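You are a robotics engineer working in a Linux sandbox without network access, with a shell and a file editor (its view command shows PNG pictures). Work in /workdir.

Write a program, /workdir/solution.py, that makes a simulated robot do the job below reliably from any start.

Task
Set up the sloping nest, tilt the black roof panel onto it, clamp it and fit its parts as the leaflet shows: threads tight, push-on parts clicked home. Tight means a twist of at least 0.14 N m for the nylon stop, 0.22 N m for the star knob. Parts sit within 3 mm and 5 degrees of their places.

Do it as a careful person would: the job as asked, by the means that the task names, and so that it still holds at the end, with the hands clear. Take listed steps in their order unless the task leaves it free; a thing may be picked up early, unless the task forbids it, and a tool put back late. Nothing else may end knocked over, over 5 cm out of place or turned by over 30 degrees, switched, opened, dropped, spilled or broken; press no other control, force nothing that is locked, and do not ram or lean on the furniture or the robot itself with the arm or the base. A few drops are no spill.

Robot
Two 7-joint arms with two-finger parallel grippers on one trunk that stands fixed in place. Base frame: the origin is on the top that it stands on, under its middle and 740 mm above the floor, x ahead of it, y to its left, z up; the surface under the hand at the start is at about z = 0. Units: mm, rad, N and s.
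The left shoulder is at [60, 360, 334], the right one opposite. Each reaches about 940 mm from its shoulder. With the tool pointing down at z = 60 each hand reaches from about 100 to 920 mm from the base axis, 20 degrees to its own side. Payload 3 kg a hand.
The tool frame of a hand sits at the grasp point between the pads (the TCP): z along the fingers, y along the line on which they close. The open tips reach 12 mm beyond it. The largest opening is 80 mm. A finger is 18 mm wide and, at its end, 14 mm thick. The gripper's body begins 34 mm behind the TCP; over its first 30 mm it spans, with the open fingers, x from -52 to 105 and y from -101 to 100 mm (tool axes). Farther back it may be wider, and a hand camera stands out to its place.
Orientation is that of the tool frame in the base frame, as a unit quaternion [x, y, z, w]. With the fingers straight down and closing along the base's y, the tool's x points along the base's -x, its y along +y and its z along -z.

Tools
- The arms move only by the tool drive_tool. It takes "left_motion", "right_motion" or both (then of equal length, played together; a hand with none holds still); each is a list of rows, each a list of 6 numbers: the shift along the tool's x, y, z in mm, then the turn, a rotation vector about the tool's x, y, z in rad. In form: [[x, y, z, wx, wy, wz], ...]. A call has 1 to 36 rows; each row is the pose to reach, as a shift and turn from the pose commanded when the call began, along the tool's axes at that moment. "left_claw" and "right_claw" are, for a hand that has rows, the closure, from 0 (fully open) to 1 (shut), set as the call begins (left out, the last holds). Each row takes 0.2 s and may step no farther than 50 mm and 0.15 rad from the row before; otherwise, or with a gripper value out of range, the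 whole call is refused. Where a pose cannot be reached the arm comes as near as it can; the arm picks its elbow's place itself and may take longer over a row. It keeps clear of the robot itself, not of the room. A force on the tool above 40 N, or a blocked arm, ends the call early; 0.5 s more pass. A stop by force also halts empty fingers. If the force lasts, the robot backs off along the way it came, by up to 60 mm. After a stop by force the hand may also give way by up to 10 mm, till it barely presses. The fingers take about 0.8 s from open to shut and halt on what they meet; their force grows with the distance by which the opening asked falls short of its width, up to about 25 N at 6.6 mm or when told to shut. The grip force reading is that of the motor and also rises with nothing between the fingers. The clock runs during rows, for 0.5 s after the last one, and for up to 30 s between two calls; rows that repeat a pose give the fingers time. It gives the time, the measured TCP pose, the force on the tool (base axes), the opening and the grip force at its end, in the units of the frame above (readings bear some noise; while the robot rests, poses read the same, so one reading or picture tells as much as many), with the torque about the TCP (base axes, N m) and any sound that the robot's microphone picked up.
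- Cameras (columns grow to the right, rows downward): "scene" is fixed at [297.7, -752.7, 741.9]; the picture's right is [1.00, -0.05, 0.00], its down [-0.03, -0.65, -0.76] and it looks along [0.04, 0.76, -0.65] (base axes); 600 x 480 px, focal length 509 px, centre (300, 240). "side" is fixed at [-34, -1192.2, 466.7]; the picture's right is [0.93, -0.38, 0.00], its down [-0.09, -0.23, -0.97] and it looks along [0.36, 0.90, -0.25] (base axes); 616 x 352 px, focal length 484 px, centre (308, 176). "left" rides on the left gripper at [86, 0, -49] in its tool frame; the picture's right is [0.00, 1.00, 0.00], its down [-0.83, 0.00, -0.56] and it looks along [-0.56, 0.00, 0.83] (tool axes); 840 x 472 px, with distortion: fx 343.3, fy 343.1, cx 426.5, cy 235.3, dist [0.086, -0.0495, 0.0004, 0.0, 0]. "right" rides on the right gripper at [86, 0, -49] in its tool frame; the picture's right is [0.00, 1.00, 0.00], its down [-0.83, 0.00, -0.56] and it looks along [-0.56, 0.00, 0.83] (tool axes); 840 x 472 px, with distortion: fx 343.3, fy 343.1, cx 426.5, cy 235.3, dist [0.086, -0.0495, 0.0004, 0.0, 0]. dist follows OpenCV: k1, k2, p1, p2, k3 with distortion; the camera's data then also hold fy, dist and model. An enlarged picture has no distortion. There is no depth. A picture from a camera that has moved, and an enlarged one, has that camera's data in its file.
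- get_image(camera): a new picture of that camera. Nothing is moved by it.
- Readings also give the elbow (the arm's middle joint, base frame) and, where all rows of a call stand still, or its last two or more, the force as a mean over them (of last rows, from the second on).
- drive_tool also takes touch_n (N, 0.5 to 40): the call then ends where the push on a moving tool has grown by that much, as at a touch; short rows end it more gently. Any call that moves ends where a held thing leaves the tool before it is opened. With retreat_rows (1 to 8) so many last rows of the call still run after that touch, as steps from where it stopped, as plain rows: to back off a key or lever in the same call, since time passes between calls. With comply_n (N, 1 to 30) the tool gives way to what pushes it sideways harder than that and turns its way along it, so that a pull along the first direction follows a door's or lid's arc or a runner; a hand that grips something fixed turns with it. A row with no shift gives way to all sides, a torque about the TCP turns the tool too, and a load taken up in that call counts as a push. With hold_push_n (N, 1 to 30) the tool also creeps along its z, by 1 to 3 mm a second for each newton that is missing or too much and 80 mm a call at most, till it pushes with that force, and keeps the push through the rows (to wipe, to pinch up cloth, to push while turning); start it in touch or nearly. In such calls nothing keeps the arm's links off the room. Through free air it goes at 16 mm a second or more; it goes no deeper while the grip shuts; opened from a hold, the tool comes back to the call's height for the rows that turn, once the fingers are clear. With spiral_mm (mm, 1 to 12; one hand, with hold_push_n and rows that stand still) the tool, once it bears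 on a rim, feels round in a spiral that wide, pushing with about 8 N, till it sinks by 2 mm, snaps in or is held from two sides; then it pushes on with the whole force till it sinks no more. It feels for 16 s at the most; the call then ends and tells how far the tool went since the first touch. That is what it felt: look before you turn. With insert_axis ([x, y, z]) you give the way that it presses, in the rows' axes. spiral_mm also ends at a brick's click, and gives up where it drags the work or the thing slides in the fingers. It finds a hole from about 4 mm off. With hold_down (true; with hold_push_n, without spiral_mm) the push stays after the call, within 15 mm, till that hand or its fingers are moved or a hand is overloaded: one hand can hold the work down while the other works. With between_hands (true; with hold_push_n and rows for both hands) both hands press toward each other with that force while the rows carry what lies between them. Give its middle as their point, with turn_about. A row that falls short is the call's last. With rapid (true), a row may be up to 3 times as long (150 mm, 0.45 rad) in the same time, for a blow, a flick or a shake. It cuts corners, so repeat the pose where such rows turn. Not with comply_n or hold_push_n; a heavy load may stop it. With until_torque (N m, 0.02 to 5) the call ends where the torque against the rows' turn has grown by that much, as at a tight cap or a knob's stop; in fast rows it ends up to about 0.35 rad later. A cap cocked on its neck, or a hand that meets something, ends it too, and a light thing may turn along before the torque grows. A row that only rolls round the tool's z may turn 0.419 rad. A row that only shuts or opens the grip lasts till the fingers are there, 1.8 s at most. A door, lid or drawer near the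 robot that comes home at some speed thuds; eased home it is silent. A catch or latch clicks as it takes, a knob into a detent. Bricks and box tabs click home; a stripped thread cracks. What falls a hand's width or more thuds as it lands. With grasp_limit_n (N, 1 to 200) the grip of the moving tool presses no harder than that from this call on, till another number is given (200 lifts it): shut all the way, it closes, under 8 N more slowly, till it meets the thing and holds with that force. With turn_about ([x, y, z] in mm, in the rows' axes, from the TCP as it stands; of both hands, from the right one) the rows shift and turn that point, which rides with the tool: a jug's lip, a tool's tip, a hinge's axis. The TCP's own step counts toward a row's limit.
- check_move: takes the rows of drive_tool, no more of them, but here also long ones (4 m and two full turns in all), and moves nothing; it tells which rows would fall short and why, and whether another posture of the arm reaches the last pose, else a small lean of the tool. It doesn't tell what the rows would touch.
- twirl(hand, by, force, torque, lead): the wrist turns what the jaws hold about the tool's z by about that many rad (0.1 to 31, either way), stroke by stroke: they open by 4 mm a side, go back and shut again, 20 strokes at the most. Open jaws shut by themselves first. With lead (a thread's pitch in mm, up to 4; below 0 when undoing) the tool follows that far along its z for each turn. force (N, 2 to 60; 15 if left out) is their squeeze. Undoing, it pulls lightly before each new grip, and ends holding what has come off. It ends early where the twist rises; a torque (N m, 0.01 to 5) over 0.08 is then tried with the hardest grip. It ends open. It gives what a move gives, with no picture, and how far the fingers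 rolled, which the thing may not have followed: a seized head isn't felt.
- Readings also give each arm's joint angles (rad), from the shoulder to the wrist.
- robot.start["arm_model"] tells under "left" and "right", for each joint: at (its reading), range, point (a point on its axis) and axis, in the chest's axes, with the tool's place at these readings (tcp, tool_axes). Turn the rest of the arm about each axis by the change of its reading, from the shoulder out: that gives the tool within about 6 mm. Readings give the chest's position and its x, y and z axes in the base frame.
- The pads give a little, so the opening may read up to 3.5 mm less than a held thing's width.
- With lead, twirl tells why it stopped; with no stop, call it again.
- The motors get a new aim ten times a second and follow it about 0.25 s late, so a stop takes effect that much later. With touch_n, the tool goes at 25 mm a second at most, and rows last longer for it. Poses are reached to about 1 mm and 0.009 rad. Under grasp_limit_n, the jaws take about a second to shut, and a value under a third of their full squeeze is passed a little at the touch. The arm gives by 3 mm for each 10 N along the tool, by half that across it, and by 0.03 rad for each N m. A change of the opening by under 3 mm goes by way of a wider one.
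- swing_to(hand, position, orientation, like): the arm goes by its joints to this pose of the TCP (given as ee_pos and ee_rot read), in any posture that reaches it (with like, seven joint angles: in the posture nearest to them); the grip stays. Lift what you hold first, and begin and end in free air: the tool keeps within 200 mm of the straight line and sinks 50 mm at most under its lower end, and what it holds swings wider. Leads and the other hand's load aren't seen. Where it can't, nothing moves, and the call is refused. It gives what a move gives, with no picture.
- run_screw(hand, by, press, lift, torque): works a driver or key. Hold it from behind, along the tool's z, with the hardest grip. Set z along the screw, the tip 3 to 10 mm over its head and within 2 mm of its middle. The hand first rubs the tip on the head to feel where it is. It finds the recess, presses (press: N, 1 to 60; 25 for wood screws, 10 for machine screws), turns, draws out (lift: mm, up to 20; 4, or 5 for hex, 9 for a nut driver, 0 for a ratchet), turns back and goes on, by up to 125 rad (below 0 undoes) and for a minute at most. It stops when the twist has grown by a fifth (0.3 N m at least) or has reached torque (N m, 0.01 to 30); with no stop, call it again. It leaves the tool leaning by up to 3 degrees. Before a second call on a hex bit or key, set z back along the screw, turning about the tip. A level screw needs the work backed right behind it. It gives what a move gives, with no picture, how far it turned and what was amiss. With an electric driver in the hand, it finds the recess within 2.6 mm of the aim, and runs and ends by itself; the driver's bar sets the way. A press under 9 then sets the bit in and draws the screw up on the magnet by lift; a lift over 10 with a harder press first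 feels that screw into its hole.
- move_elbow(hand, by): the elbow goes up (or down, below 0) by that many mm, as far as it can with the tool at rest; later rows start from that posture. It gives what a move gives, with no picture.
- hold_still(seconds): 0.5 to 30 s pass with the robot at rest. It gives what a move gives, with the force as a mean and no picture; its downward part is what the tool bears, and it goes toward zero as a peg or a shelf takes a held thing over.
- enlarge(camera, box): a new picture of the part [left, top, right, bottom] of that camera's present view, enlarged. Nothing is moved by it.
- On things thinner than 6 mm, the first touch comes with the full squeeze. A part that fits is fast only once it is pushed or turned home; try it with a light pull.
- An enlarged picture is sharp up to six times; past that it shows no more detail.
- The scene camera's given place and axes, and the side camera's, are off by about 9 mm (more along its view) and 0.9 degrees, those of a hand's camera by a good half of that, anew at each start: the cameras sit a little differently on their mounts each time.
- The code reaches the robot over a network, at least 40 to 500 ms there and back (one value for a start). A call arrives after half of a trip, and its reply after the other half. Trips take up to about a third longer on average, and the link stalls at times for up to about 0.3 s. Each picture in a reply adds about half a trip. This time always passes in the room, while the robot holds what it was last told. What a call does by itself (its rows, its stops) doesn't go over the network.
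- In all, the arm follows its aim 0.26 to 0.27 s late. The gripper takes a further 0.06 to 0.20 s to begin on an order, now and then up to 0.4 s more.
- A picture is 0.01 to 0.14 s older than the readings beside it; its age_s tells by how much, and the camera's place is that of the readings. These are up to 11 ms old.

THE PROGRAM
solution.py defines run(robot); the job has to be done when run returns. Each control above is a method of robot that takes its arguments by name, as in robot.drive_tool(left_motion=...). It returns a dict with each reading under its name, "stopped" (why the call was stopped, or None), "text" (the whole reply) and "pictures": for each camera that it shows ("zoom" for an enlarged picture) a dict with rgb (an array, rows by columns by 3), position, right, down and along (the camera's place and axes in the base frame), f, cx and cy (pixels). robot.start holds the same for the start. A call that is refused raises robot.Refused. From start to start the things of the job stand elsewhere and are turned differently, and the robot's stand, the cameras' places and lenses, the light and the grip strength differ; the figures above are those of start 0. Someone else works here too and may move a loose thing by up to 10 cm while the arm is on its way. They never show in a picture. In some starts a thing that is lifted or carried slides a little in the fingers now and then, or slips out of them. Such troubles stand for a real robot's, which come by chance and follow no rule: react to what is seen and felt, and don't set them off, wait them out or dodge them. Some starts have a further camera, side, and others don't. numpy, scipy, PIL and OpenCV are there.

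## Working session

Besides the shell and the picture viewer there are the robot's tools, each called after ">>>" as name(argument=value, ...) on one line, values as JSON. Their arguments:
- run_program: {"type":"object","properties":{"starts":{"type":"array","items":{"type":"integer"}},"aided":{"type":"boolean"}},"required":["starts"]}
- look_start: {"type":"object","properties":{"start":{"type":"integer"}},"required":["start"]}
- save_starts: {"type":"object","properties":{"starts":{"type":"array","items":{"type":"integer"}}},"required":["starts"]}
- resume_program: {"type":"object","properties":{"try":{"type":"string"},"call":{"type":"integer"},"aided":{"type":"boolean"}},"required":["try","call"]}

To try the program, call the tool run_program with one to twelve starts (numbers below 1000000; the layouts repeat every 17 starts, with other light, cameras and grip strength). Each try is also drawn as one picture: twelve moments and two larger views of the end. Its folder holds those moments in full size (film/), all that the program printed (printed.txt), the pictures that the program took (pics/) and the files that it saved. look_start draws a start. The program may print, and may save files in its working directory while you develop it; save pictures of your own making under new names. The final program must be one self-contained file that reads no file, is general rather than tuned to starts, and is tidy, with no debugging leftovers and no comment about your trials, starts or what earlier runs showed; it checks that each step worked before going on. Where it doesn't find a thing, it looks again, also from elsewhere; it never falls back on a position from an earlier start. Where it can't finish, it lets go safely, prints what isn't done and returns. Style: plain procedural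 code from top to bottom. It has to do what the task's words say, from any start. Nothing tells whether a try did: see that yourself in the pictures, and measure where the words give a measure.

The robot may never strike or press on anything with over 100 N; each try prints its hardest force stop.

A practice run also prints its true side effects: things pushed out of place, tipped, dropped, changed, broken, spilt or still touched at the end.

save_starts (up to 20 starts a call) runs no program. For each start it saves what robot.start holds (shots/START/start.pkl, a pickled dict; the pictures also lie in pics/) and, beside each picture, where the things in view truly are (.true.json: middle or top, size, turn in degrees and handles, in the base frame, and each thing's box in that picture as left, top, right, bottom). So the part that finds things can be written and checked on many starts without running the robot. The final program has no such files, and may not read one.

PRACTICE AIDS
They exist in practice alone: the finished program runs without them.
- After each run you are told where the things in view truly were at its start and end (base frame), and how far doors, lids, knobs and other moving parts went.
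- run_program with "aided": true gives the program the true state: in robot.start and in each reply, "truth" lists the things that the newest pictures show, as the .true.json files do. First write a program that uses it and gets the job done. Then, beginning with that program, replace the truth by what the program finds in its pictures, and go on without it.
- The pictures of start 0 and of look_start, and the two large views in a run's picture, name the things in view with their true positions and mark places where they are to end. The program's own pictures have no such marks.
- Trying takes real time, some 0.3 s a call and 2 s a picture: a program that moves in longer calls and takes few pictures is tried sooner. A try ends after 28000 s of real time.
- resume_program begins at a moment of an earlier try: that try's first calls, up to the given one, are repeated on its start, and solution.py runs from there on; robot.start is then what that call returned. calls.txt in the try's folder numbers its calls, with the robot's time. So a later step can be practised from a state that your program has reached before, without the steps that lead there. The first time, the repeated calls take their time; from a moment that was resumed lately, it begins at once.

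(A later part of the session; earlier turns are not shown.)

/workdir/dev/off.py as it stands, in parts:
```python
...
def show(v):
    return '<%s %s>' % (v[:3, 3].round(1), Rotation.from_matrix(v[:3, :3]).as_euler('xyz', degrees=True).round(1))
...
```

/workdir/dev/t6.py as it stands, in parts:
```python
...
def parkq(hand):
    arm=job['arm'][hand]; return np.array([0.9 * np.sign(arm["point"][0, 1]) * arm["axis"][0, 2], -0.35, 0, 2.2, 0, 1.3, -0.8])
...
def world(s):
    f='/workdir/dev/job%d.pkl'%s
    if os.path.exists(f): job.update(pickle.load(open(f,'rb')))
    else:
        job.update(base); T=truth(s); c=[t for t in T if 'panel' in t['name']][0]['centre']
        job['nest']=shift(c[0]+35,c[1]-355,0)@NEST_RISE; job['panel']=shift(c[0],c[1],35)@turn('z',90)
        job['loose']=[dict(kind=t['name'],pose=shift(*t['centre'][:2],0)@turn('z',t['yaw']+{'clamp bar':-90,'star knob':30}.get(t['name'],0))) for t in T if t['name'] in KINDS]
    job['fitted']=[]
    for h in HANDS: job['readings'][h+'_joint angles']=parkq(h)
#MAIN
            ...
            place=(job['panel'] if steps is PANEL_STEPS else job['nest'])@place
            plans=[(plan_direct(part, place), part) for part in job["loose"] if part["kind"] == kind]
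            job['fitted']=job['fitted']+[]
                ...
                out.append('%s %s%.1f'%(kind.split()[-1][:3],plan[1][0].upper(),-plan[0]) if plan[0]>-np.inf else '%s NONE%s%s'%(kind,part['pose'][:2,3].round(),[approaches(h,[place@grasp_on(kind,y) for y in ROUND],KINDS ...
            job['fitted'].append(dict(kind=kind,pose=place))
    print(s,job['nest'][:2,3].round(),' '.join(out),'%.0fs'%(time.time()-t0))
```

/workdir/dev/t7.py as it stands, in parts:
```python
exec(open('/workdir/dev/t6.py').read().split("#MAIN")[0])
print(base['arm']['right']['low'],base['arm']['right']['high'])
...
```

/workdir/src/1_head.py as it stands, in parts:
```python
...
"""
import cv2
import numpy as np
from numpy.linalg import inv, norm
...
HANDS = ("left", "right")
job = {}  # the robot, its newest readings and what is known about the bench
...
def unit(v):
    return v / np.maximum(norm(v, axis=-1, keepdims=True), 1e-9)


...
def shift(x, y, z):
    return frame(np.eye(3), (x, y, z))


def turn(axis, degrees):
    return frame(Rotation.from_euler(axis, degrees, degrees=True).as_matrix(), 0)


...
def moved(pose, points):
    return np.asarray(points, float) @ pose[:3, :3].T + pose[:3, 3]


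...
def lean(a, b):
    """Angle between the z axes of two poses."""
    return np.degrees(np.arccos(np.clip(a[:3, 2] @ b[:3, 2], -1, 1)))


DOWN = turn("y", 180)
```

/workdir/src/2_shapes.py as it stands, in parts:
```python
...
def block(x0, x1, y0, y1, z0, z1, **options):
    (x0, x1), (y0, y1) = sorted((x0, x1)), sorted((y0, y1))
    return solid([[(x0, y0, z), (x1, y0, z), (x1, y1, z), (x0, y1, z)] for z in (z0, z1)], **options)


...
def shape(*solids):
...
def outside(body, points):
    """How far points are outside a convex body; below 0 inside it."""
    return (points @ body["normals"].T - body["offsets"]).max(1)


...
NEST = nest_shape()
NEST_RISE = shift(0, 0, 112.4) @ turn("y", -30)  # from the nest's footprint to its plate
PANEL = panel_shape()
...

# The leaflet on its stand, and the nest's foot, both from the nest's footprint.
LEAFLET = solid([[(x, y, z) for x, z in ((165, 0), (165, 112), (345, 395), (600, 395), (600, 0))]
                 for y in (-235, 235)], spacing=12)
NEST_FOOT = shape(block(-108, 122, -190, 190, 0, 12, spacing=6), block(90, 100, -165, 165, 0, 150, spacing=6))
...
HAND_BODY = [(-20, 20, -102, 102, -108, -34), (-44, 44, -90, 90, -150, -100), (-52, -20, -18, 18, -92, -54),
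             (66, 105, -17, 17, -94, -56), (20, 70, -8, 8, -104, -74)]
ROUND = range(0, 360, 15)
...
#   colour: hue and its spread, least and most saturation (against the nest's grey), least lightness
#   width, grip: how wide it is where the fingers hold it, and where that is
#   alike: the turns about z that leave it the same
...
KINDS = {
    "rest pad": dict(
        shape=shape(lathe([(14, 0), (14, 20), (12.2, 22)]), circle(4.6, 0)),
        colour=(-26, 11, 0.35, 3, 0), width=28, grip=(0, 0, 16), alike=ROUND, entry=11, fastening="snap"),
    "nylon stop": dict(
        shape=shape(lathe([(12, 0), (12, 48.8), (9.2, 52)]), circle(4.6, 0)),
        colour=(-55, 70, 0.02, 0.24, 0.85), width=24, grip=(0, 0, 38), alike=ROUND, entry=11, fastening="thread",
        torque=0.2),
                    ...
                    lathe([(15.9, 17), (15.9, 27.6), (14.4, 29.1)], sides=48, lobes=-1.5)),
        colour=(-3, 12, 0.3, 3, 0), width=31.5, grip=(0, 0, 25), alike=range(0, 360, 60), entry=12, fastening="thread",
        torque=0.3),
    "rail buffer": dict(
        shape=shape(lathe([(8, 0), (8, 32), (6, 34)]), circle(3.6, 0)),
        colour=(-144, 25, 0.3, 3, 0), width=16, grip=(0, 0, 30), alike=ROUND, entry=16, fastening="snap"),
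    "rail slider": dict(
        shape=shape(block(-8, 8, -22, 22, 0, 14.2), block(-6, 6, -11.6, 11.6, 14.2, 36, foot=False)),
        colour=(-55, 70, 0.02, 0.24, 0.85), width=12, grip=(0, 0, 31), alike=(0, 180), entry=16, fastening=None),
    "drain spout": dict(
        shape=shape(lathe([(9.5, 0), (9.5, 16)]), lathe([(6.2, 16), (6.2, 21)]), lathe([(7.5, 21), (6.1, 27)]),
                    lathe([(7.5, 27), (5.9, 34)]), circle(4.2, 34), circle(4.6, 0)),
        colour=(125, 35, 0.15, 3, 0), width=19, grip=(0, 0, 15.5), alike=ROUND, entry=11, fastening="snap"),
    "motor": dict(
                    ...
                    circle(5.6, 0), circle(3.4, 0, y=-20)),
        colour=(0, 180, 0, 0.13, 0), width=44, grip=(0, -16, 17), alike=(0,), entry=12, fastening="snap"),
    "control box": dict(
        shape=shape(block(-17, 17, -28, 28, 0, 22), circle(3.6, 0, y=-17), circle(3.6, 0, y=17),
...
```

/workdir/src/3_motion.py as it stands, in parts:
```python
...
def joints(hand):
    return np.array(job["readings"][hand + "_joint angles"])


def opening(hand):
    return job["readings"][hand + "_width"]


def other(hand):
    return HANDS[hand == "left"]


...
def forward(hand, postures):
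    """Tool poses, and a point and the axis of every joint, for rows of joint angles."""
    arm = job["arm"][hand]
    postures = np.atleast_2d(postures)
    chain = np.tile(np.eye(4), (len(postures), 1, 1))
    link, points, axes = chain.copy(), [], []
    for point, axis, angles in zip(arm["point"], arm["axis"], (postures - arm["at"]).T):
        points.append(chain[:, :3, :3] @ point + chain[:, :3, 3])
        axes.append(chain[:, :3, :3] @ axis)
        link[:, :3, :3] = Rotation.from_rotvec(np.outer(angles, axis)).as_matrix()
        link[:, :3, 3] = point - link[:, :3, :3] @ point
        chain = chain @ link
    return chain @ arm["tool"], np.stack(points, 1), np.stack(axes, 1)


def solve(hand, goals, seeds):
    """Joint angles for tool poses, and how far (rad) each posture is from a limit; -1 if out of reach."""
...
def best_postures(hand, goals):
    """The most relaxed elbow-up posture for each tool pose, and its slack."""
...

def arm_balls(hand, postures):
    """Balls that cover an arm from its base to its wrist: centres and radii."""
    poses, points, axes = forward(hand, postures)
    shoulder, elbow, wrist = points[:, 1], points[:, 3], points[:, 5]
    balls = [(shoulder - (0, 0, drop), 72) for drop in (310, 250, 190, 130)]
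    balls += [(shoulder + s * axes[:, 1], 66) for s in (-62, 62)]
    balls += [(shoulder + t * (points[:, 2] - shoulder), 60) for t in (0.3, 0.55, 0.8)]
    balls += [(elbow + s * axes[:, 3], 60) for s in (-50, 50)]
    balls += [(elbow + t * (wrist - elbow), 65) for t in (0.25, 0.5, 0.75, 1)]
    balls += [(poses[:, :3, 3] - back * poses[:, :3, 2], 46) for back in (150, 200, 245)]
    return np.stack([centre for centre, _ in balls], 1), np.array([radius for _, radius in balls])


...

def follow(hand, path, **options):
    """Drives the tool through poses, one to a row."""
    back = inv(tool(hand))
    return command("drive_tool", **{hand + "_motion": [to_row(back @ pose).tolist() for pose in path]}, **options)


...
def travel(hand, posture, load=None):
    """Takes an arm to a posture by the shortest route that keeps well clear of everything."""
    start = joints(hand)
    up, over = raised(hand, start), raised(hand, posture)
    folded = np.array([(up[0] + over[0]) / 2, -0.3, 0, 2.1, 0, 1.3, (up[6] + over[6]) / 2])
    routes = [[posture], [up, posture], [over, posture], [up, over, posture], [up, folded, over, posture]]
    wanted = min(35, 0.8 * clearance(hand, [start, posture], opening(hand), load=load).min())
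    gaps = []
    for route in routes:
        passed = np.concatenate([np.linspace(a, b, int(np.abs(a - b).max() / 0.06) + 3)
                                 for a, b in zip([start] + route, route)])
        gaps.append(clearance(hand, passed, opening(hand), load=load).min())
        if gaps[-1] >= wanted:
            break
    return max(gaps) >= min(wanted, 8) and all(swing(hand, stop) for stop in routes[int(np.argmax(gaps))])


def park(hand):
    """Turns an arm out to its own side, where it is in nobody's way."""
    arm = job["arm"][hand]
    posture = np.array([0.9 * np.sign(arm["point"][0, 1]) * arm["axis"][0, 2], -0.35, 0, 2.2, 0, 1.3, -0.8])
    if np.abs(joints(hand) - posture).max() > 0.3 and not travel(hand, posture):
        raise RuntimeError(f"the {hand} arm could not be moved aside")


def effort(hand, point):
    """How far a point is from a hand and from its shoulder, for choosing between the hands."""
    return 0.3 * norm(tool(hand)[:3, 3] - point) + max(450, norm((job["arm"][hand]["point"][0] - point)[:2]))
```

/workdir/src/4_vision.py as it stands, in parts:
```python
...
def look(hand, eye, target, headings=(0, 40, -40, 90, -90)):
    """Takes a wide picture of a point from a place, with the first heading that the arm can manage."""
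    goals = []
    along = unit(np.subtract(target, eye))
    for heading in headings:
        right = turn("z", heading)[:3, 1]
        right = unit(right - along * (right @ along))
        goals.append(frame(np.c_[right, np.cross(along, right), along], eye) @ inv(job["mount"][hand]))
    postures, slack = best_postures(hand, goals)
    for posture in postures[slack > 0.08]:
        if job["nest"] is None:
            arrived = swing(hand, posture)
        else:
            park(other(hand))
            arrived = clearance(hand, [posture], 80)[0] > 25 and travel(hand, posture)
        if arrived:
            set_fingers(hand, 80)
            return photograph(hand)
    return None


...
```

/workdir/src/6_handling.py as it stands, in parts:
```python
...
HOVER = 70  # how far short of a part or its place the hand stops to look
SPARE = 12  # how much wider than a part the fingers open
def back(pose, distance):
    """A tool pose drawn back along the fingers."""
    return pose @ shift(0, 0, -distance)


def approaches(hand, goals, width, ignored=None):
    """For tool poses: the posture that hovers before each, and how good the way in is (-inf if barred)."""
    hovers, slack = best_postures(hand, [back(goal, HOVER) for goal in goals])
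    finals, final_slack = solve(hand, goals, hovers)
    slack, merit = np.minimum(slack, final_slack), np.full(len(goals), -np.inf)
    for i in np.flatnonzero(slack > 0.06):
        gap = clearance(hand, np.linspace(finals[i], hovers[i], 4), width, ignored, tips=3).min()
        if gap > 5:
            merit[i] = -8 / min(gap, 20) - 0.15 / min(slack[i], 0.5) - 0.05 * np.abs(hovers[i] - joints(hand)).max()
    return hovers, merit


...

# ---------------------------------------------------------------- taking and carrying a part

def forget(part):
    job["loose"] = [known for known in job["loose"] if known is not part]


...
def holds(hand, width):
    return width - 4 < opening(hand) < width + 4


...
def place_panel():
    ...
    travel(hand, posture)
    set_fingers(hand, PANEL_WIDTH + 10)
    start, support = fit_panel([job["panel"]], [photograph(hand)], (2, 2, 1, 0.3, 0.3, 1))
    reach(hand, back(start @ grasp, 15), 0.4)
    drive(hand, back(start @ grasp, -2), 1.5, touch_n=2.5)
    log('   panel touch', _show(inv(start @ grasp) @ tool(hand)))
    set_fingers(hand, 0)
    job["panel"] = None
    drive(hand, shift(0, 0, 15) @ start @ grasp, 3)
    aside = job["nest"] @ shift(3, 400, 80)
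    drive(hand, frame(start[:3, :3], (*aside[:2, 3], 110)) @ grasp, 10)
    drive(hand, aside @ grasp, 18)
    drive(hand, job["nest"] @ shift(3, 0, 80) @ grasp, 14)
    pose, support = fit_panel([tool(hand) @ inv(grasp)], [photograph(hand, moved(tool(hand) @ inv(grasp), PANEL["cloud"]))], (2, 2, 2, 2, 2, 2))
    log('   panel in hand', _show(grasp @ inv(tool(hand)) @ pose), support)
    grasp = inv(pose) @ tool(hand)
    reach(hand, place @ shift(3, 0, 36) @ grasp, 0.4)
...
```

View /workdir/v/a.png

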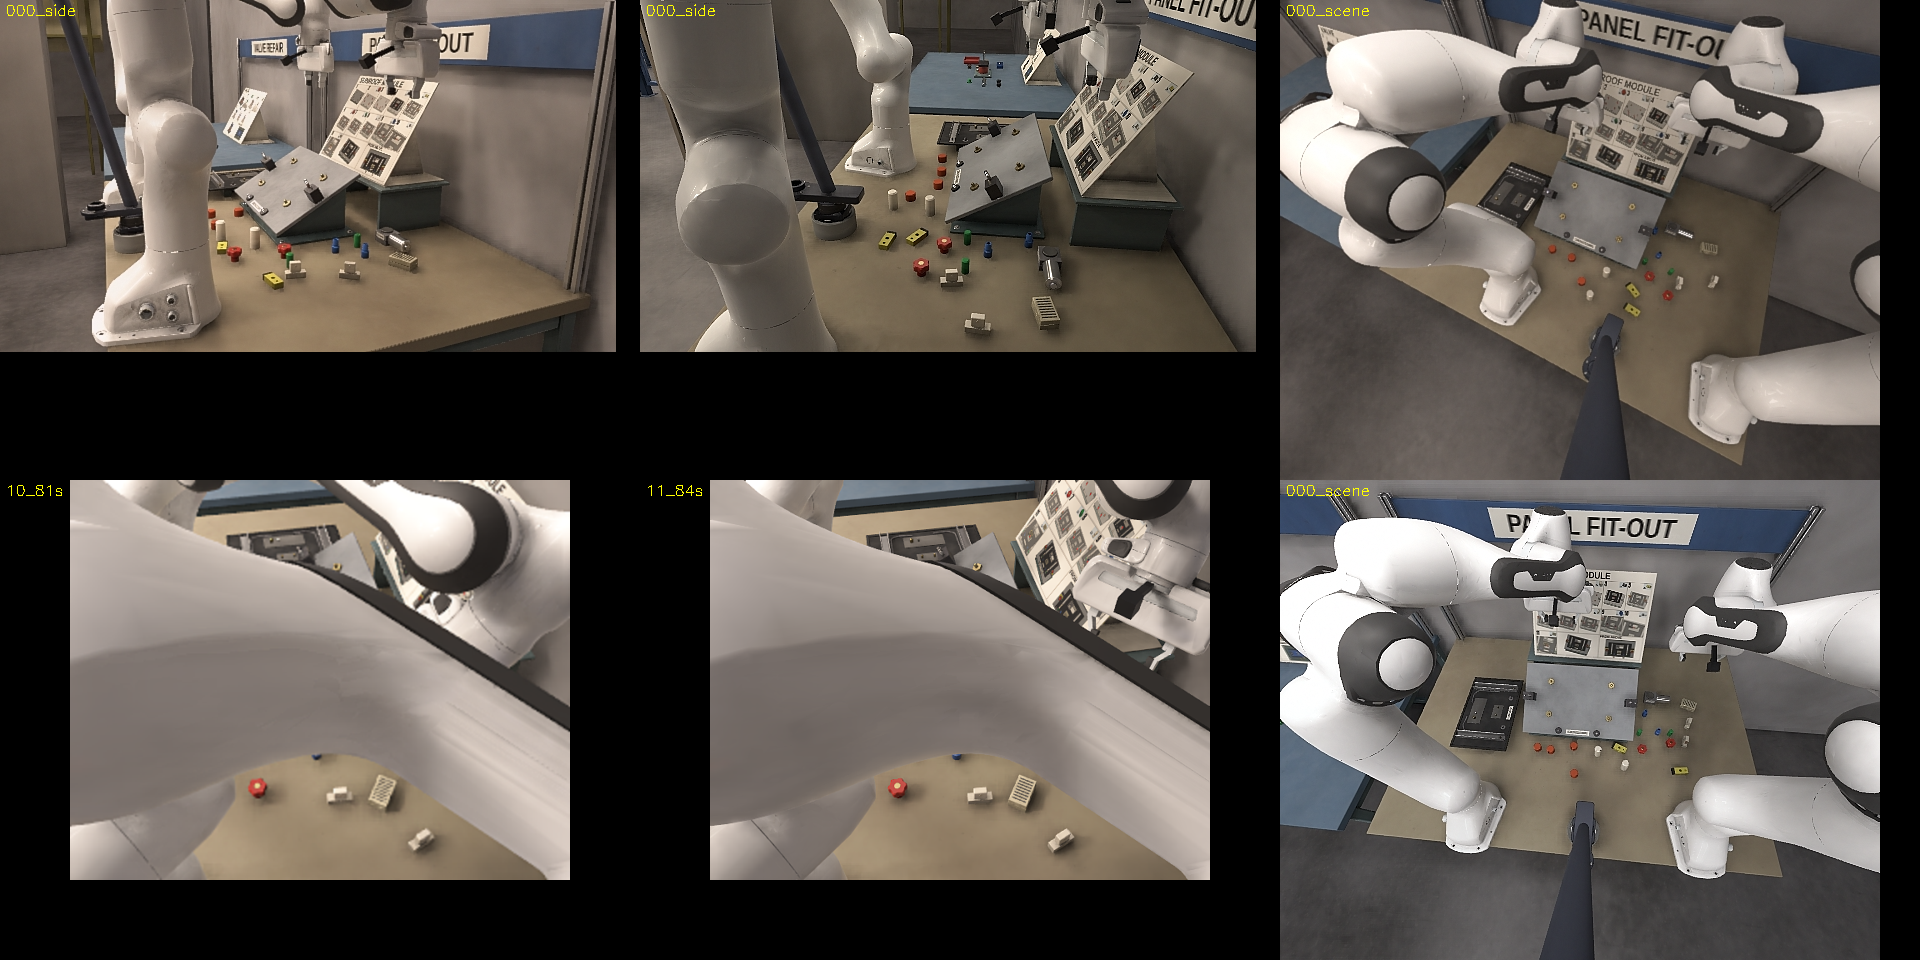

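```bash
cd /workdir && python - <<'EOF'
s=open('src/3_motion.py').read()
a=s.index('def arm_balls'); b=s.index('def follow')
s=s[:a]+'''def parked(hand, wrists):
    """Resting postures with the forearm out to the side and the shoulder's narrow face to the other wrist."""
    shoulder = job["arm"][hand]["point"][0]
    side, towards = np.sign(shoulder[1]), np.atleast_2d(wrists)[:, :2] - shoulder[:2]
    facing = np.clip(np.arctan2(towards[:, 1], towards[:, 0]), -1.1, 1.1)
    facing[norm(towards, axis=1) > 300] = -0.6 * side
    return [0, -0.3, 1.35 * side, 1.95, 0, 1.0, -0.8] + np.outer(facing, (1, 0, -1, 0, 0, 0, 0))


# ---------------------------------------------------------------- keeping clear

def wrist_of(poses):
    return poses[..., :3, 3] - 215 * poses[..., :3, 2]


def arm_balls(hand, postures):
    """Balls that cover an arm from its base to its wrist: centres and radii. The first ten reach to the upper arm."""
    poses, points, axes = forward(hand, postures)
    shoulder, elbow, wrist = points[:, 1], points[:, 3], points[:, 5]
    balls = [(shoulder - (0, 0, drop), radius) for drop, radius in ((305, 76), (250, 70), (180, 60), (110, 62))]
    balls += [(shoulder + s * axes[:, 1], 58) for s in (-75, 0, 75)]
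    balls += [(shoulder + t * (points[:, 2] - shoulder), 60) for t in (0.3, 0.55, 0.8)]
    balls += [(elbow + s * axes[:, 3], 60) for s in (-50, 50)]
    balls += [(wrist - along * unit(wrist - elbow), 62) for along in (300, 230, 160)]
    balls += [(wrist - along * unit(wrist - elbow) + s * axes[:, 5], 48) for along, s in ((80, 70), (0, 80), (0, 0))]
    balls += [(wrist_of(poses) + ahead * poses[:, :3, 2], 46) for ahead in (0, 35, 70)]
    return np.stack([centre for centre, _ in balls], 1), np.array([radius for _, radius in balls])


def finger_boxes(width):
    half = width / 2
    return [(-x, x, *sorted((s * (half + y0), s * (half + y1))), z0, z1)
            for x, y0, y1, z0, z1 in ((9, 0, 14, -6, 12), (10, 8, 20, -15, -6), (11, 9, 26, -34, -15)) for s in (-1, 1)]


def surroundings(ignored=None):
    """What a hand has to keep off: a cloud of points, and the large bodies with their poses."""
    footprint = job["nest"] @ inv(NEST_RISE)
    slabs = [(BENCH, footprint), (WALL, footprint), (LEAFLET, footprint), (NEST["solids"][0], job["nest"])]
    clouds = [moved(job["nest"], NEST["cloud"]), moved(footprint, NEST_FOOT["cloud"]),
              moved(footprint, LEAFLET["point"])]
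    if job["panel"] is not None:
        slabs.append((PANEL["solids"][0], job["panel"]))
        clouds.append(moved(job["panel"], PANEL["cloud"]))
    clouds += [moved(part["pose"], KINDS[part["kind"]]["shape"]["cloud"])
               for part in job["loose"] + job["fitted"] if part is not ignored]
    return np.concatenate(clouds), slabs


def box_gaps(boxes, points):
    """Distances from boxes, given as x, y and z ranges, to points."""
    boxes = np.array(boxes, float)[:, None]
    return norm(np.maximum(np.maximum(boxes[..., 0::2] - points, points - boxes[..., 1::2]), 0), axis=2)


def hand_gap(pose, width, around, load=None, tips=1.0):
    """The least gap from a hand and its load to the surroundings; gaps at the fingertips count tips times."""
    cloud, slabs = around
    boxes = np.array(finger_boxes(width) + HAND_BODY + ([] if load is None else [load]), float)
    corners = moved(pose, boxes[:, [(x, y, z) for x in (0, 1) for y in (2, 3) for z in (4, 5)]].reshape(-1, 3))
    points = moved(inv(pose), cloud)
    gaps = box_gaps(boxes, points[(np.abs(points - (25, 0, -55)) < (125, 140, 130)).all(1)]).min(1, initial=99)
    for slab, slab_pose in slabs:
        gaps = np.minimum(gaps, outside(slab, moved(inv(slab_pose), corners)).reshape(-1, 8).min(1))
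    return min(tips * gaps[:2].min(), gaps[2:].min())


def arm_gaps(hand, postures, others, around):
    """For each posture, the least gap from the arm to the robot and the large bodies, and from its hand to the robot."""
    centres, radii = arm_balls(hand, postures)
    post = np.tile([(0, 0, 30), (10, 0, 90)] + [(-z / 5, 0, z) for z in range(150, 700, 70)], (len(centres), 1, 1))
    rest = np.concatenate([np.broadcast_to(arm_balls(other(hand), others)[0], centres.shape), post], 1)
    rest_radii = np.r_[radii, np.full(post.shape[1], 55)]
    gaps = (norm(centres[:, 10:, None] - rest[:, None], axis=3) - radii[10:, None] - rest_radii).min((1, 2))
    for slab, slab_pose in around[1]:
        above = outside(slab, moved(inv(slab_pose), centres[:, 10:].reshape(-1, 3)))
        gaps = np.minimum(gaps, (above.reshape(len(centres), -1) - radii[10:]).min(1))
    for i, pose in enumerate(forward(hand, postures)[0]):
        robot = moved(inv(pose), np.concatenate([centres[i, :10], rest[i]]))
        gaps[i] = min(gaps[i], (box_gaps(finger_boxes(60) + HAND_BODY, robot) - np.r_[radii[:10], rest_radii]).min())
    return gaps


def clearance(hand, postures, load=None):
    """The least gap to anything as an arm passes through some postures."""
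    around = surroundings()
    return min(arm_gaps(hand, postures, joints(other(hand)), around).min(),
               *(hand_gap(pose, opening(hand), around, load) for pose in forward(hand, postures)[0]))


# ---------------------------------------------------------------- moving

'''+s[b:]
s=s.replace('clearance(hand, [start, posture], opening(hand), load=load).min()','clearance(hand, [start, posture], load)')
s=s.replace('clearance(hand, passed, opening(hand), load=load).min()','clearance(hand, passed, load)')
a=s.index('def park('); b=s.index('def effort')
s=s[:a]+'''def make_room(hand, pose):
    """Parks the other arm where it is least in the way of this hand at a pose."""
    posture = parked(other(hand), wrist_of(pose))[0]
    if np.abs(joints(other(hand)) - posture).max() > 0.2 and not travel(other(hand), posture):
        raise RuntimeError(f"the {other(hand)} arm could not be moved aside")


'''+s[b:]
open('src/3_motion.py','w').write(s)

s=open('src/4_vision.py').read()
s=s.replace('''            park(other(hand))
            arrived = clearance(hand, [posture], 80)[0] > 25 and travel(hand, posture)''','''            make_room(hand, forward(hand, posture)[0][0])
            arrived = clearance(hand, [posture]) > 35 and travel(hand, posture)''')
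open('src/4_vision.py','w').write(s)

s=open('src/2_shapes.py').read()
s=s.replace('''# The leaflet on its stand, and the nest's foot, both from the nest's footprint.
''','''# From the nest's footprint: the bench, the wall behind it, the leaflet on its stand and the nest's foot.
BENCH = block(-2000, 2000, -2000, 2000, -500, 0, spacing=4000)
WALL = block(390, 900, -2000, 2000, 0, 2000, spacing=4000)
''')
import re
for k,(g,r) in {'rest pad':('(0, 0, 16)',8),'nylon stop':('(0, 0, 38)',13),'clamp bar':('(0, 0, 15)',4),'star knob':('(0, 0, 25)',6),'rail buffer':('(0, 0, 30)',6),'rail slider':('(0, 0, 31)',7),'drain spout':('(0, 0, 15.5)',5),'motor':('(0, -16, 17)',10),'control box':('(0, 0, 16)',8)}.items():
    i=s.index('"%s": dict'%k); j=s.index('grip='+g,i)+len('grip='+g)
    s=s[:j]+', rise=%d'%r+s[j:]
s=s.replace("#   width, grip: how wide it is where the fingers hold it, and where that is","#   width, grip, rise: how wide it is where the fingers hold it, where that is, and how much higher it may be")
open('src/2_shapes.py','w').write(s)

s=open('src/6_handling.py').read()
a=s.index('def approaches'); b=s.index('# ---------------------------------------------------------------- taking')
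s=s[:a]+'''def approaches(hand, goals, hovers, width, ignored=None):
    """For ways in from hovering poses to goals: the posture to hover in, and the way's cost (inf if barred)."""
    goals, hovers, around = np.array(goals), np.array(hovers), surroundings(ignored)
    postures, slack = best_postures(hand, hovers)
    finals, final_slack = solve(hand, goals, postures)
    others = parked(other(hand), wrist_of(goals))
    room = np.minimum(arm_gaps(hand, postures, others, around), arm_gaps(hand, finals, others, around))
    slack, costs = np.minimum(slack, final_slack), np.full(len(goals), np.inf)
    for i in np.flatnonzero((slack > 0.06) & (room > 20)):
        gap = 20
        for share in (0, 0.25, 0.6, 1):
            if gap > 5:
                gap = min(gap, hand_gap(goals[i] + share * (hovers[i] - goals[i]), width, around, tips=3))
        if gap > 5:
            costs[i] = (10 / gap + 30 / min(room[i], 60) + 0.15 / min(slack[i], 0.5)
                        + 0.05 * np.abs(postures[i] - joints(hand)).max())
    return postures, costs


def grasp_on(kind, yaw=0, tilt=0, high=False):
    """The tool's pose in the frame of a part that it holds."""
    rise = KINDS[kind]["rise"] if high else min(abs(tilt) / 7, 3)
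    return shift(*KINDS[kind]["grip"]) @ shift(0, 0, rise) @ turn("z", 90 + yaw) @ turn("y", 180 + tilt)


def taking(hand, part, grasps):
    goals = [part["pose"] @ grasp for grasp in grasps]
    return approaches(hand, goals, [back(goal, HOVER) for goal in goals], KINDS[part["kind"]]["width"] + SPARE, part)


def placing(hand, kind, places, grasps, ignored=None):
    above = shift(0, 0, KINDS[kind]["entry"] + 15)
    return approaches(hand, [place @ grasp for place, grasp in zip(places, grasps)],
                      [shift(0, 0, 35) @ place @ above @ grasp for place, grasp in zip(places, grasps)],
                      KINDS[kind]["width"] + SPARE, ignored)


def plan_direct(parts, place):
    """The best way to take one of some parts and bring it to a place: cost, part, hand, grasp and posture."""
    kind, best = parts[0]["kind"], (np.inf,)
    alike = KINDS[kind]["alike"]
    yaws = sorted({(yaw + flip) % 360 for yaw in alike for flip in (0, 180)})
    tilts = (0,) if KINDS[kind]["fastening"] == "thread" else (0, -15, 15, -30, 30)
    for tilt, high, hand in product(tilts, (False, True), HANDS):
        extra = abs(tilt) / 30 + 0.4 * high + effort(hand, place[:3, 3]) / 1000
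        if best[0] < extra + 2.9:
            continue
        grasps = [grasp_on(kind, yaw, tilt, high) for yaw in yaws]
        ends = placing(hand, kind, [place] * len(yaws), grasps)[1]
        ends = np.array([min(ends[yaws.index((yaw + step) % 360)] for step in alike) for yaw in yaws])
        for part in parts:
            if part["pose"][2, 2] > 0.7 and ends.min() < np.inf:
                postures, costs = taking(hand, part, grasps)
                i = np.argmin(costs + ends)
                best = min(best, (costs[i] + ends[i] + extra, part, hand, grasps[i], postures[i]), key=lambda plan: plan[0])
    return best


'''+s[b:]
open('src/6_handling.py','w').write(s)
s=open('src/1_head.py').read()
s=s.replace("import cv2\n","from itertools import product\n\nimport cv2\n")
open('src/1_head.py','w').write(s)
s=open('dev/t6.py').read()
a=s.index('            plans=[(plan_direct'); b=s.index("            job['fitted'].append")
s=s[:a]+'''            parts=[p for p in job['loose'] if p['kind']==kind]
            if parts:
                plan=plan_direct(parts,place); part=plan[1] if plan[0]<np.inf else parts[0]; forget(part)
                out.append('%s %s%.1f%s'%(kind.split()[-1][:3],plan[2][0].upper(),plan[0],'t%.0f'%lean(plan[3],DOWN) if lean(plan[3],DOWN)>1 else '') if plan[0]<np.inf else '%s NONE%s%s'%(kind,part['pose'][:2,3].round(),[placing(h,kind,[place]*24,[grasp_on(kind,y) for y in ROUND])[1].min().round(1).item() for h in HANDS]))
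'''+s[b:]
s=s.replace("parkq(h)","parked(h,(900,0,0))[0]")
open('dev/t6.py','w').write(s)
EOF
export OMP_NUM_THREADS=1 OPENBLAS_NUM_THREADS=1; (python dev/t6.py 0 1 2 3 4 5 6 7 > /tmp/a.txt &  python dev/t6.py 8 9 10 11 12 13 14 15 16; wait; cat /tmp/a.txt)
```

```text
8 [430. 150.] pad L5.6t30 rest pad NONE[156. 244.][1.4, inf] rest pad NONE[289. 346.][inf, inf] rest pad NONE[193. 181.][1.5, inf] nylon stop NONE[199. 129.][inf, inf] sto L4.2 clamp bar NONE[ 220. -238.][inf, inf] bar L4.5t15 star knob NONE[204. -31.][inf, inf] kno L3.4 rail buffer NONE[ 396. -112.][inf, inf] buf L7.0t30 rail slider NONE[ 351. -228.][inf, inf] sli L4.0 spo L6.4t30 drain spout NONE[ 456. -103.][2.7, inf] mot L5.9t15 box L5.2t15 21s
9 [380. 100.] pad L5.0t15 pad L6.7t30 rest pad NONE[246. 161.][inf, inf] rest pad NONE[204. 221.][1.5, inf] nylon stop NONE[248. 114.][inf, inf] nylon stop NONE[131.  56.][1.8, inf] clamp bar NONE[ 139. -114.][inf, inf] bar L4.1 star knob NONE[ 238. -108.][inf, inf] kno L3.8 rail buffer NONE[ 360. -156.][inf, inf] buf L4.0t15 rail slider NONE[ 414. -329.][inf, inf] rail slider NONE[ 444. -392.][1.8, inf] drain spout NONE[ 407. -119.][inf, inf] 15s
10 [380. 100.] pad L5.5t15 pad L6.2t30 pad L9.6t30 rest pad NONE[197. 262.][1.5, inf] nylon stop NONE[164. -20.][inf, inf] nylon stop NONE[100.  39.][1.8, inf] clamp bar NONE[ 197. -188.][inf, inf] clamp bar NONE[ 192. -279.][1.6, inf] star knob NONE[ 284. -162.][inf, inf] kno L3.6 rail buffer NONE[ 345. -127.][inf, inf] buf L4.6t30 rail slider NONE[ 393. -289.][inf, inf] sli L3.9 spo L6.3t30 16s
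11 [430.  50.] pad L4.7t15 pad L5.0t30 pad L5.6t30 rest pad NONE[301. 138.][1.4, inf] sto L5.3 nylon stop NONE[ 346. -168.][1.4, inf] bar L6.3t30 clamp bar NONE[ 251. -326.][1.6, inf] star knob NONE[ 307. -322.][inf, inf] kno L4.1 buf L4.9t30 buf L4.3t15 sli L5.6t30 sli L4.5t15 spo L5.5t15 spo L5.3t15 motor NONE[ 559. -184.][1.6, inf] control box NONE[ 470. -384.][1.9, inf] 23s
12 [430. 100.] pad L5.4t15 pad L5.8t30 rest pad NONE[216. 299.][3.1, inf] rest pad NONE[295. 214.][1.4, inf] nylon stop NONE[301. 101.][inf, inf] sto L3.7 clamp bar NONE[177. -83.][inf, inf] clamp bar NONE[ 212. -210.][1.6, inf] star knob NONE[ 339. -179.][inf, inf] kno L3.6 buf L6.1t30 rail buffer NONE[299. -64.][1.9, inf] sli L6.2t30 rail slider NONE[ 412. -384.][1.8, inf] spo L6.9t30 19s
13 [430. 100.] pad L4.7t15 pad L6.2 rest pad NONE[259. 308.][3.1, inf] rest pad NONE[288. 223.][1.4, inf] nylon stop NONE[262.  14.][inf, inf] sto L5.3 bar L7.3t30 clamp bar NONE[293. -59.][1.6, inf] star knob NONE[ 221. -137.][inf, inf] kno L3.6 buf L5.6t30 buf L4.8t30 sli L6.2t30 rail slider NONE[ 416. -399.][1.8, inf] spo L5.8t30 17s
14 [380. 200.] rest pad NONE[210. 306.][inf, inf] rest pad NONE[219. 411.][1.6, inf] rest pad NONE[222. 237.][inf, inf] rest pad NONE[139. 253.][2.1, inf] nylon stop NONE[188. 122.][inf, inf] nylon stop NONE[144. 179.][inf, inf] clamp bar NONE[ 75. -55.][inf, inf] bar L4.6t15 star knob NONE[176.  29.][inf, inf] kno L3.5 rail buffer NONE[342. -87.][inf, inf] buf L5.3t30 rail slider NONE[ 294. -167.][inf, inf] sli L5.1 drain spout NONE[263. -32.][inf, inf] spo L8.0t15 motor NONE[561. -68.][inf, inf] box L6.3t30 18s
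15 [430. 100.] pad L4.8t15 pad L5.5t15 rest pad NONE[191. 245.][3.1, inf] rest pad NONE[252. 278.][1.4, inf] nylon stop NONE[258.  -1.][inf, inf] nylon stop NONE[179.  71.][1.6, inf] bar L7.0t30 clamp bar NONE[ 234. -130.][1.6, inf] star knob NONE[ 297. -154.][inf, inf] kno L3.6 buf L6.6t30 buf L5.9t30 sli L6.2t30 sli L4.0 spo L5.9t30 16s
16 [430.  50.] pad L4.2 pad L5.4t30 pad L6.1t30 rest pad NONE[291. 171.][1.4, inf] sto L5.2 sto L3.7 bar L6.4t30 bar L4.8t15 star knob NONE[ 268. -121.][inf, inf] kno L4.4 buf L5.3t30 buf L5.3t30 sli L6.5t30 rail slider NONE[ 365. -393.][1.7, inf] spo L5.6t30 17s
0 [430.  50.] pad L4.6t15 pad L5.3t30 pad L5.6t30 pad L5.9t30 sto L5.2 sto L3.6 bar L6.3t15 clamp bar NONE[ 252. -316.][1.6, inf] star knob NONE[ 319. -200.][inf, inf] kno L3.6 buf L5.0t30 buf L6.0t30 sli L5.7t30 sli L3.9 drain spout NONE[ 444. -216.][3.3, inf] 20s
1 [380. 200.] pad L5.9t30 rest pad NONE[211. 398.][1.6, inf] rest pad NONE[220. 224.][inf, inf] rest pad NONE[220. 304.][2.1, inf] nylon stop NONE[217.  85.][inf, inf] nylon stop NONE[118. 103.][inf, inf] clamp bar NONE[138. -42.][inf, inf] bar L5.0t15 star knob NONE[269. -56.][inf, inf] kno L3.5 rail buffer NONE[ 320. -119.][inf, inf] buf L5.2t30 rail slider NONE[ 351. -264.][inf, inf] sli L5.1 drain spout NONE[366. -61.][inf, inf] drain spout NONE[457. -16.][inf, inf] mot L5.4t30 control box NONE[ 470. -220.][inf, inf] 19s
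2 [430.  50.] pad L5.0t30 pad L5.2t15 pad L6.3t15 rest pad NONE[268. 241.][1.4, inf] sto L5.2 sto L3.6 bar L6.0t15 bar L6.4t30 star knob NONE[221. -99.][inf, inf] kno L3.7 buf L5.2t30 buf L5.0t15 sli L5.6t30 sli L3.9 spo L6.7t30 spo L8.4t30 motor NONE[ 575. -239.][1.6, inf] control box NONE[ 513. -373.][1.9, inf] 25s
3 [430. 150.] pad L5.9t30 pad L7.1t15 rest pad NONE[269. 257.][inf, inf] rest pad NONE[174. 295.][1.5, inf] nylon stop NONE[195.  35.][inf, inf] nylon stop NONE[184. 171.][2.0, inf] clamp bar NONE[236. -79.][inf, inf] clamp bar NONE[295. -51.][1.6, inf] star knob NONE[ 309. -121.][inf, inf] kno L3.4 rail buffer NONE[ 403. -180.][inf, inf] buf L5.0t30 rail slider NONE[ 411. -251.][inf, inf] sli L3.9 spo L6.4t30 drain spout NONE[528. -85.][2.7, inf] motor NONE[ 589. -137.][1.9, inf] box L5.5t30 21s
4 [380. 100.] pad L5.5t30 pad L6.1t30 rest pad NONE[ 97. 185.][inf, inf] rest pad NONE[239. 164.][1.5, inf] nylon stop NONE[176.  -8.][inf, inf] sto L4.0 clamp bar NONE[ 172. -146.][inf, inf] clamp bar NONE[ 213. -265.][1.6, inf] star knob NONE[225. -65.][inf, inf] kno L3.7 rail buffer NONE[ 307. -122.][inf, inf] buf L5.9t30 rail slider NONE[ 370. -251.][inf, inf] sli L4.0 spo L6.2t30 16s
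5 [430.  50.] pad L4.6t15 pad L5.5 pad L6.6t30 rest pad NONE[272. 196.][1.4, inf] sto L5.3 sto L3.6 clamp bar NONE[ 228. -324.][inf, inf] clamp bar NONE[ 297. -109.][1.6, inf] star knob NONE[ 294. -190.][inf, inf] kno L4.2 buf L4.9t30 buf L5.1t30 sli L5.6t30 sli L3.9 spo L5.3t15 drain spout NONE[ 452. -207.][2.3, inf] motor NONE[ 530. -226.][1.6, inf] control box NONE[ 510. -384.][1.9, inf] 23s
6 [430. 150.] pad L5.1t15 pad L5.9t30 pad R6.1t30 rest pad NONE[285. 325.][1.5, inf] nylon stop NONE[376. -66.][inf, inf] sto L5.1 clamp bar NONE[203. -51.][inf, inf] bar L4.0 star knob NONE[290. -28.][inf, inf] kno L3.6 rail buffer NONE[ 405. -104.][inf, inf] buf L4.0t15 rail slider NONE[ 251. -193.][inf, inf] sli L4.0 spo L6.4t30 14s
7 [380. 200.] rest pad NONE[238. 339.][inf, inf] rest pad NONE[202. 414.][1.6, inf] rest pad NONE[174. 298.][inf, inf] rest pad NONE[238. 182.][2.1, inf] nylon stop NONE[182.  28.][inf, inf] nylon stop NONE[157.  96.][inf, inf] clamp bar NONE[223. -52.][inf, inf] bar L5.0t15 star knob NONE[ 188. -147.][inf, inf] star knob NONE[275. -36.][1.6, inf] rail buffer NONE[360. -73.][inf, inf] buf L5.1t30 rail slider NONE[ 332. -187.][inf, inf] sli L5.1 drain spout NONE[308. -87.][inf, inf] drain spout NONE[317. -26.][inf, inf] mot L6.9t15 box L6.3t30 18s
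```

```bash
cd /workdir && cat > dev/t7.py <<'EOF'
exec(open('/workdir/dev/t6.py').read().split("#MAIN")[0])
world(1)
for h in HANDS:
    print(job['arm'][h]['axis'].round(1).tolist(), job['arm'][h]['low'],job['arm'][h]['high'])
    for w in ((900,0,0),(130,270,0),(200,400,0)):
        q=parked(h,w); print(q,show(forward(h,q)[0][0]))
EOF
python dev/t7.py
```

```text
[[0.0, 0.0, -1.0], [0.1, 1.0, 0.0], [0.5, -0.0, -0.9], [0.1, 1.0, -0.0], [-0.9, 0.1, 0.4], [0.1, 1.0, 0.0], [0.0, 0.0, 1.0]] [-2.86 -1.73 -2.86  0.1  -2.86 -0.58 -3.65] [2.86 1.73 2.86 3.04 2.86 3.12 2.08]
[[-0.6  -0.3   1.95  1.95  0.    1.   -0.8 ]] <[ 183.  -226.3  330.2] [165.7  -8.3  56.3]>
[[-0.91 -0.3   2.26  1.95  0.    1.   -0.8 ]] <[ 189.3 -222.8  283.4] [170.8  -9.5  56.3]>
[[ 0.28 -0.3   1.07  1.95  0.    1.   -0.8 ]] <[ 160.1 -212.4  479.6] [155.7   2.1  54.9]>
[[0.0, 0.0, 1.0], [-0.5, 0.9, 0.0], [0.1, 0.0, 1.0], [-0.6, 0.8, 0.0], [0.8, 0.5, -0.4], [-0.6, 0.8, 0.0], [0.0, 0.0, -1.0]] [-2.86 -1.73 -2.86  0.1  -2.86 -0.58 -3.65] [2.86 1.73 2.86 3.04 2.86 3.12 2.08]
[[ 0.6  -0.3  -1.95  1.95  0.    1.   -0.8 ]] <[ 182.8 -946.3  330.2] [171.8  14.4 145.9]>
[[ 0.6  -0.3  -1.95  1.95  0.    1.   -0.8 ]] <[ 182.8 -946.3  330.2] [171.8  14.4 145.9]>
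[[ 0.6  -0.3  -1.95  1.95  0.    1.   -0.8 ]] <[ 182.8 -946.3  330.2] [171.8  14.4 145.9]>
```

```bash
cd /workdir && python - <<'EOF'
s=open('src/3_motion.py').read()
a=s.index('    shoulder = job["arm"][hand]["point"][0]\n    side, towards'); b=s.index('# ---------------------------------------------------------------- keeping')
s=s[:a]+'''    arm = job["arm"][hand]
    towards = np.atleast_2d(wrists)[:, :2] - arm["point"][0, :2]
    facing = np.clip(np.arctan2(towards[:, 1], towards[:, 0]) * arm["axis"][0, 2], -1.1, 1.1)
    facing[norm(towards, axis=1) > 300] = 0.6
    return [0, -0.2, -1.25, 2.0, 0, 1.0, -0.8] + np.outer(facing, (1, 0, -1, 0, 0, 0, 0))


'''+s[b:]
open('src/3_motion.py','w').write(s)
EOF
python dev/t7.py | grep '<'; export OMP_NUM_THREADS=1 OPENBLAS_NUM_THREADS=1; (python dev/t6.py 0 1 2 3 4 5 6 7 > /tmp/a.txt &  python dev/t6.py 8 9 10 11 12 13 14 15 16; wait; cat /tmp/a.txt)
```

```text
[[ 0.6  -0.2  -1.85  2.    0.    1.   -0.8 ]] <[239.8 915.3 340.2] [-175.7   11.3 -153. ]>
[[ 0.91 -0.2  -2.16  2.    0.    1.   -0.8 ]] <[242.8 913.7 307.8] [-174.5    8.  -153.1]>
[[-0.28 -0.2  -0.97  2.    0.    1.   -0.8 ]] <[229.8 908.8 437.3] [ 176.1   16.9 -154.1]>
[[ 0.6  -0.2  -1.85  2.    0.    1.   -0.8 ]] <[ 239.8 -915.3  340.2] [175.8  11.3 153. ]>
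[[ 0.6  -0.2  -1.85  2.    0.    1.   -0.8 ]] <[ 239.8 -915.3  340.2] [175.8  11.3 153. ]>
[[ 0.6  -0.2  -1.85  2.    0.    1.   -0.8 ]] <[ 239.8 -915.3  340.2] [175.8  11.3 153. ]>
8 [430. 150.] pad R4.2 pad R4.5 pad R5.3t30 rest pad NONE[289. 346.][1.5, 1.4] sto R3.7 sto R3.9 bar R5.6 bar L3.8 kno R4.4 kno L3.4 buf R4.5t15 buf R5.2t15 sli R4.5 sli L3.9 spo R4.8 spo R5.4t15 mot R4.3 box R4.4 22s
9 [380. 100.] pad R4.2 pad R4.3t15 pad R4.5t15 rest pad NONE[246. 161.][1.5, 1.5] sto R4.3 nylon stop NONE[131.  56.][1.8, 1.5] bar R6.6t30 bar L4.5 star knob NONE[ 238. -108.][inf, 1.4] kno L3.8 buf R4.4t15 buf L4.8t30 sli R4.2 sli L4.1 drain spout NONE[ 407. -119.][inf, 2.4] 17s
10 [380. 100.] pad R4.3 pad R4.2 pad R4.4t15 pad R4.9 sto R4.4 nylon stop NONE[100.  39.][1.8, 1.5] bar R6.6t30 clamp bar NONE[ 192. -279.][1.6, 2.1] star knob NONE[ 284. -162.][inf, 1.4] kno L3.6 buf R4.6t15 buf L5.9t30 sli R4.5t15 sli L3.9 spo R5.4 17s
11 [430.  50.] pad R4.0 pad R4.2t15 pad R4.9t30 pad R4.9t30 sto L5.3 nylon stop NONE[ 346. -168.][1.5, 1.6] bar L6.3t15 clamp bar NONE[ 251. -326.][1.6, 2.2] star knob NONE[ 307. -322.][inf, 1.4] kno L4.1 buf R4.5t15 buf L4.2 sli R4.3 sli L4.5t15 spo R4.6 spo L5.3t15 mot R6.5t30 box R4.2 25s
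12 [430. 100.] pad R4.0 pad R4.5t15 pad R5.2t15 pad R5.7t30 sto R4.4 sto L3.7 bar R5.7t15 clamp bar NONE[ 212. -210.][1.6, 1.9] kno R4.9 kno L3.6 buf R5.6t15 rail buffer NONE[299. -64.][1.9, 1.9] sli R4.2 sli R4.3t15 spo R6.2t30 23s
13 [430. 100.] pad R4.1 pad R4.3t15 pad R5.1 pad R5.0 sto R3.6 sto L5.3 bar L7.3t30 clamp bar NONE[293. -59.][1.6, 1.9] star knob NONE[ 221. -137.][inf, 1.4] kno L3.6 buf R4.9t15 buf L4.8t30 sli R4.3 sli R4.3t15 spo R5.1 21s
14 [380. 200.] pad R4.8 pad R5.1t15 rest pad NONE[210. 306.][inf, 1.7] rest pad NONE[219. 411.][2.1, 1.4] nylon stop NONE[188. 122.][inf, inf] sto R3.9 clamp bar NONE[ 75. -55.][inf, inf] bar L4.6t15 star knob NONE[176.  29.][inf, inf] kno L3.5 buf R5.0t15 buf R5.3t30 sli R5.5t15 sli R4.7t15 spo R5.2 spo R5.3t15 mot R6.2t30 box R4.7 26s
15 [430. 100.] pad R4.0 pad R3.8 pad R4.0 pad R4.3 sto R3.7 sto R3.8 bar L7.0t30 clamp bar NONE[ 234. -130.][1.6, 1.9] star knob NONE[ 297. -154.][inf, 1.4] kno L3.6 buf R4.9t30 buf R4.8t15 sli R4.2 sli L3.9 spo L5.9t30 14s
16 [430.  50.] pad R3.9 pad R4.0 pad R4.4t15 pad R4.7t30 sto R4.2 sto L3.6 bar L6.4t30 bar L4.8t15 star knob NONE[ 268. -121.][inf, 1.4] kno L4.4 buf R4.2t15 buf R5.0t30 sli R4.7t15 sli L3.9 spo R5.4t15 17s
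0 [430.  50.] pad R3.9 pad R3.8 pad R4.0 pad R4.4t15 sto R4.1 sto L3.6 bar R5.5t15 clamp bar NONE[ 252. -316.][1.6, 2.2] star knob NONE[ 319. -200.][inf, 1.4] kno L3.6 buf R4.7t15 buf L3.9 sli R4.4t15 sli L3.9 spo R5.3t15 14s
1 [380. 200.] pad R4.2 pad R4.4t15 rest pad NONE[211. 398.][inf, 1.7] rest pad NONE[220. 304.][2.1, 1.4] nylon stop NONE[217.  85.][inf, inf] nylon stop NONE[118. 103.][inf, 1.4] bar R5.4t15 clamp bar NONE[138. -42.][1.8, 1.7] star knob NONE[269. -56.][inf, inf] kno L3.5 buf R5.3t15 buf R5.2t30 sli R5.4t15 sli R4.7t15 spo R5.4t15 drain spout NONE[457. -16.][inf, 2.2] mot R4.9t15 box R4.4 22s
2 [430.  50.] pad R3.9 pad R4.5 pad R4.7t15 pad R5.2 sto R3.8 sto L3.6 bar L6.0t15 bar L6.4t30 star knob NONE[221. -99.][inf, 1.4] kno L3.6 buf R4.5t15 buf L5.0t15 sli R4.6t15 sli L3.9 spo R6.5t30 spo R6.8t30 mot R6.0t30 box R4.1 25s
3 [430. 150.] pad R4.2 pad R5.1t30 pad R5.1t30 pad R5.2t30 sto R3.7 sto R3.8 clamp bar NONE[236. -79.][inf, 1.6] clamp bar NONE[295. -51.][1.6, 1.7] kno R4.6 kno L3.4 buf R4.4t15 buf R4.8t30 sli R4.5 sli L3.9 spo R5.0 drain spout NONE[528. -85.][2.7, 2.2] mot R5.4t15 box R4.3 25s
4 [380. 100.] pad R4.2 pad R4.2t15 pad R4.9t15 pad R4.7t30 sto R4.1 sto L3.9 bar R6.2t30 clamp bar NONE[ 213. -265.][1.6, 2.1] star knob NONE[225. -65.][inf, 1.4] kno L3.7 buf R5.2t15 buf L5.0t30 sli R4.7t15 sli L4.0 spo R4.7 20s
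5 [430.  50.] pad R4.5t15 pad R4.9t15 pad R4.0 pad R5.1 sto R3.7 sto L3.6 clamp bar NONE[ 228. -324.][inf, 1.6] clamp bar NONE[ 297. -109.][1.6, 2.2] star knob NONE[ 294. -190.][inf, 1.4] kno L4.1 buf R4.4t15 buf R5.0t30 sli R4.3 sli L3.9 spo L5.3t15 spo R5.3t15 mot R4.2 box R4.1 27s
6 [430. 150.] pad R4.0 pad R3.8 pad R4.5 rest pad NONE[285. 325.][1.5, 1.4] sto R4.2 nylon stop NONE[376. -66.][2.0, 1.4] bar R5.3t15 bar L4.7 kno R5.1 star knob NONE[290. -28.][1.4, 1.5] buf R4.6t15 buf R4.5t15 sli R5.1t15 sli L4.0 spo R4.9 16s
7 [380. 200.] pad R4.7t15 rest pad NONE[238. 339.][1.6, 1.4] rest pad NONE[202. 414.][inf, 1.7] rest pad NONE[174. 298.][2.1, 1.4] nylon stop NONE[182.  28.][inf, inf] sto R4.5 clamp bar NONE[223. -52.][inf, inf] bar L5.0t15 star knob NONE[ 188. -147.][inf, inf] star knob NONE[275. -36.][1.6, 1.4] buf R4.8t15 buf R4.4t15 sli R5.1t15 sli R4.6t15 spo R5.4t15 spo R6.5t30 mot R6.2t30 box R4.5 24s
```

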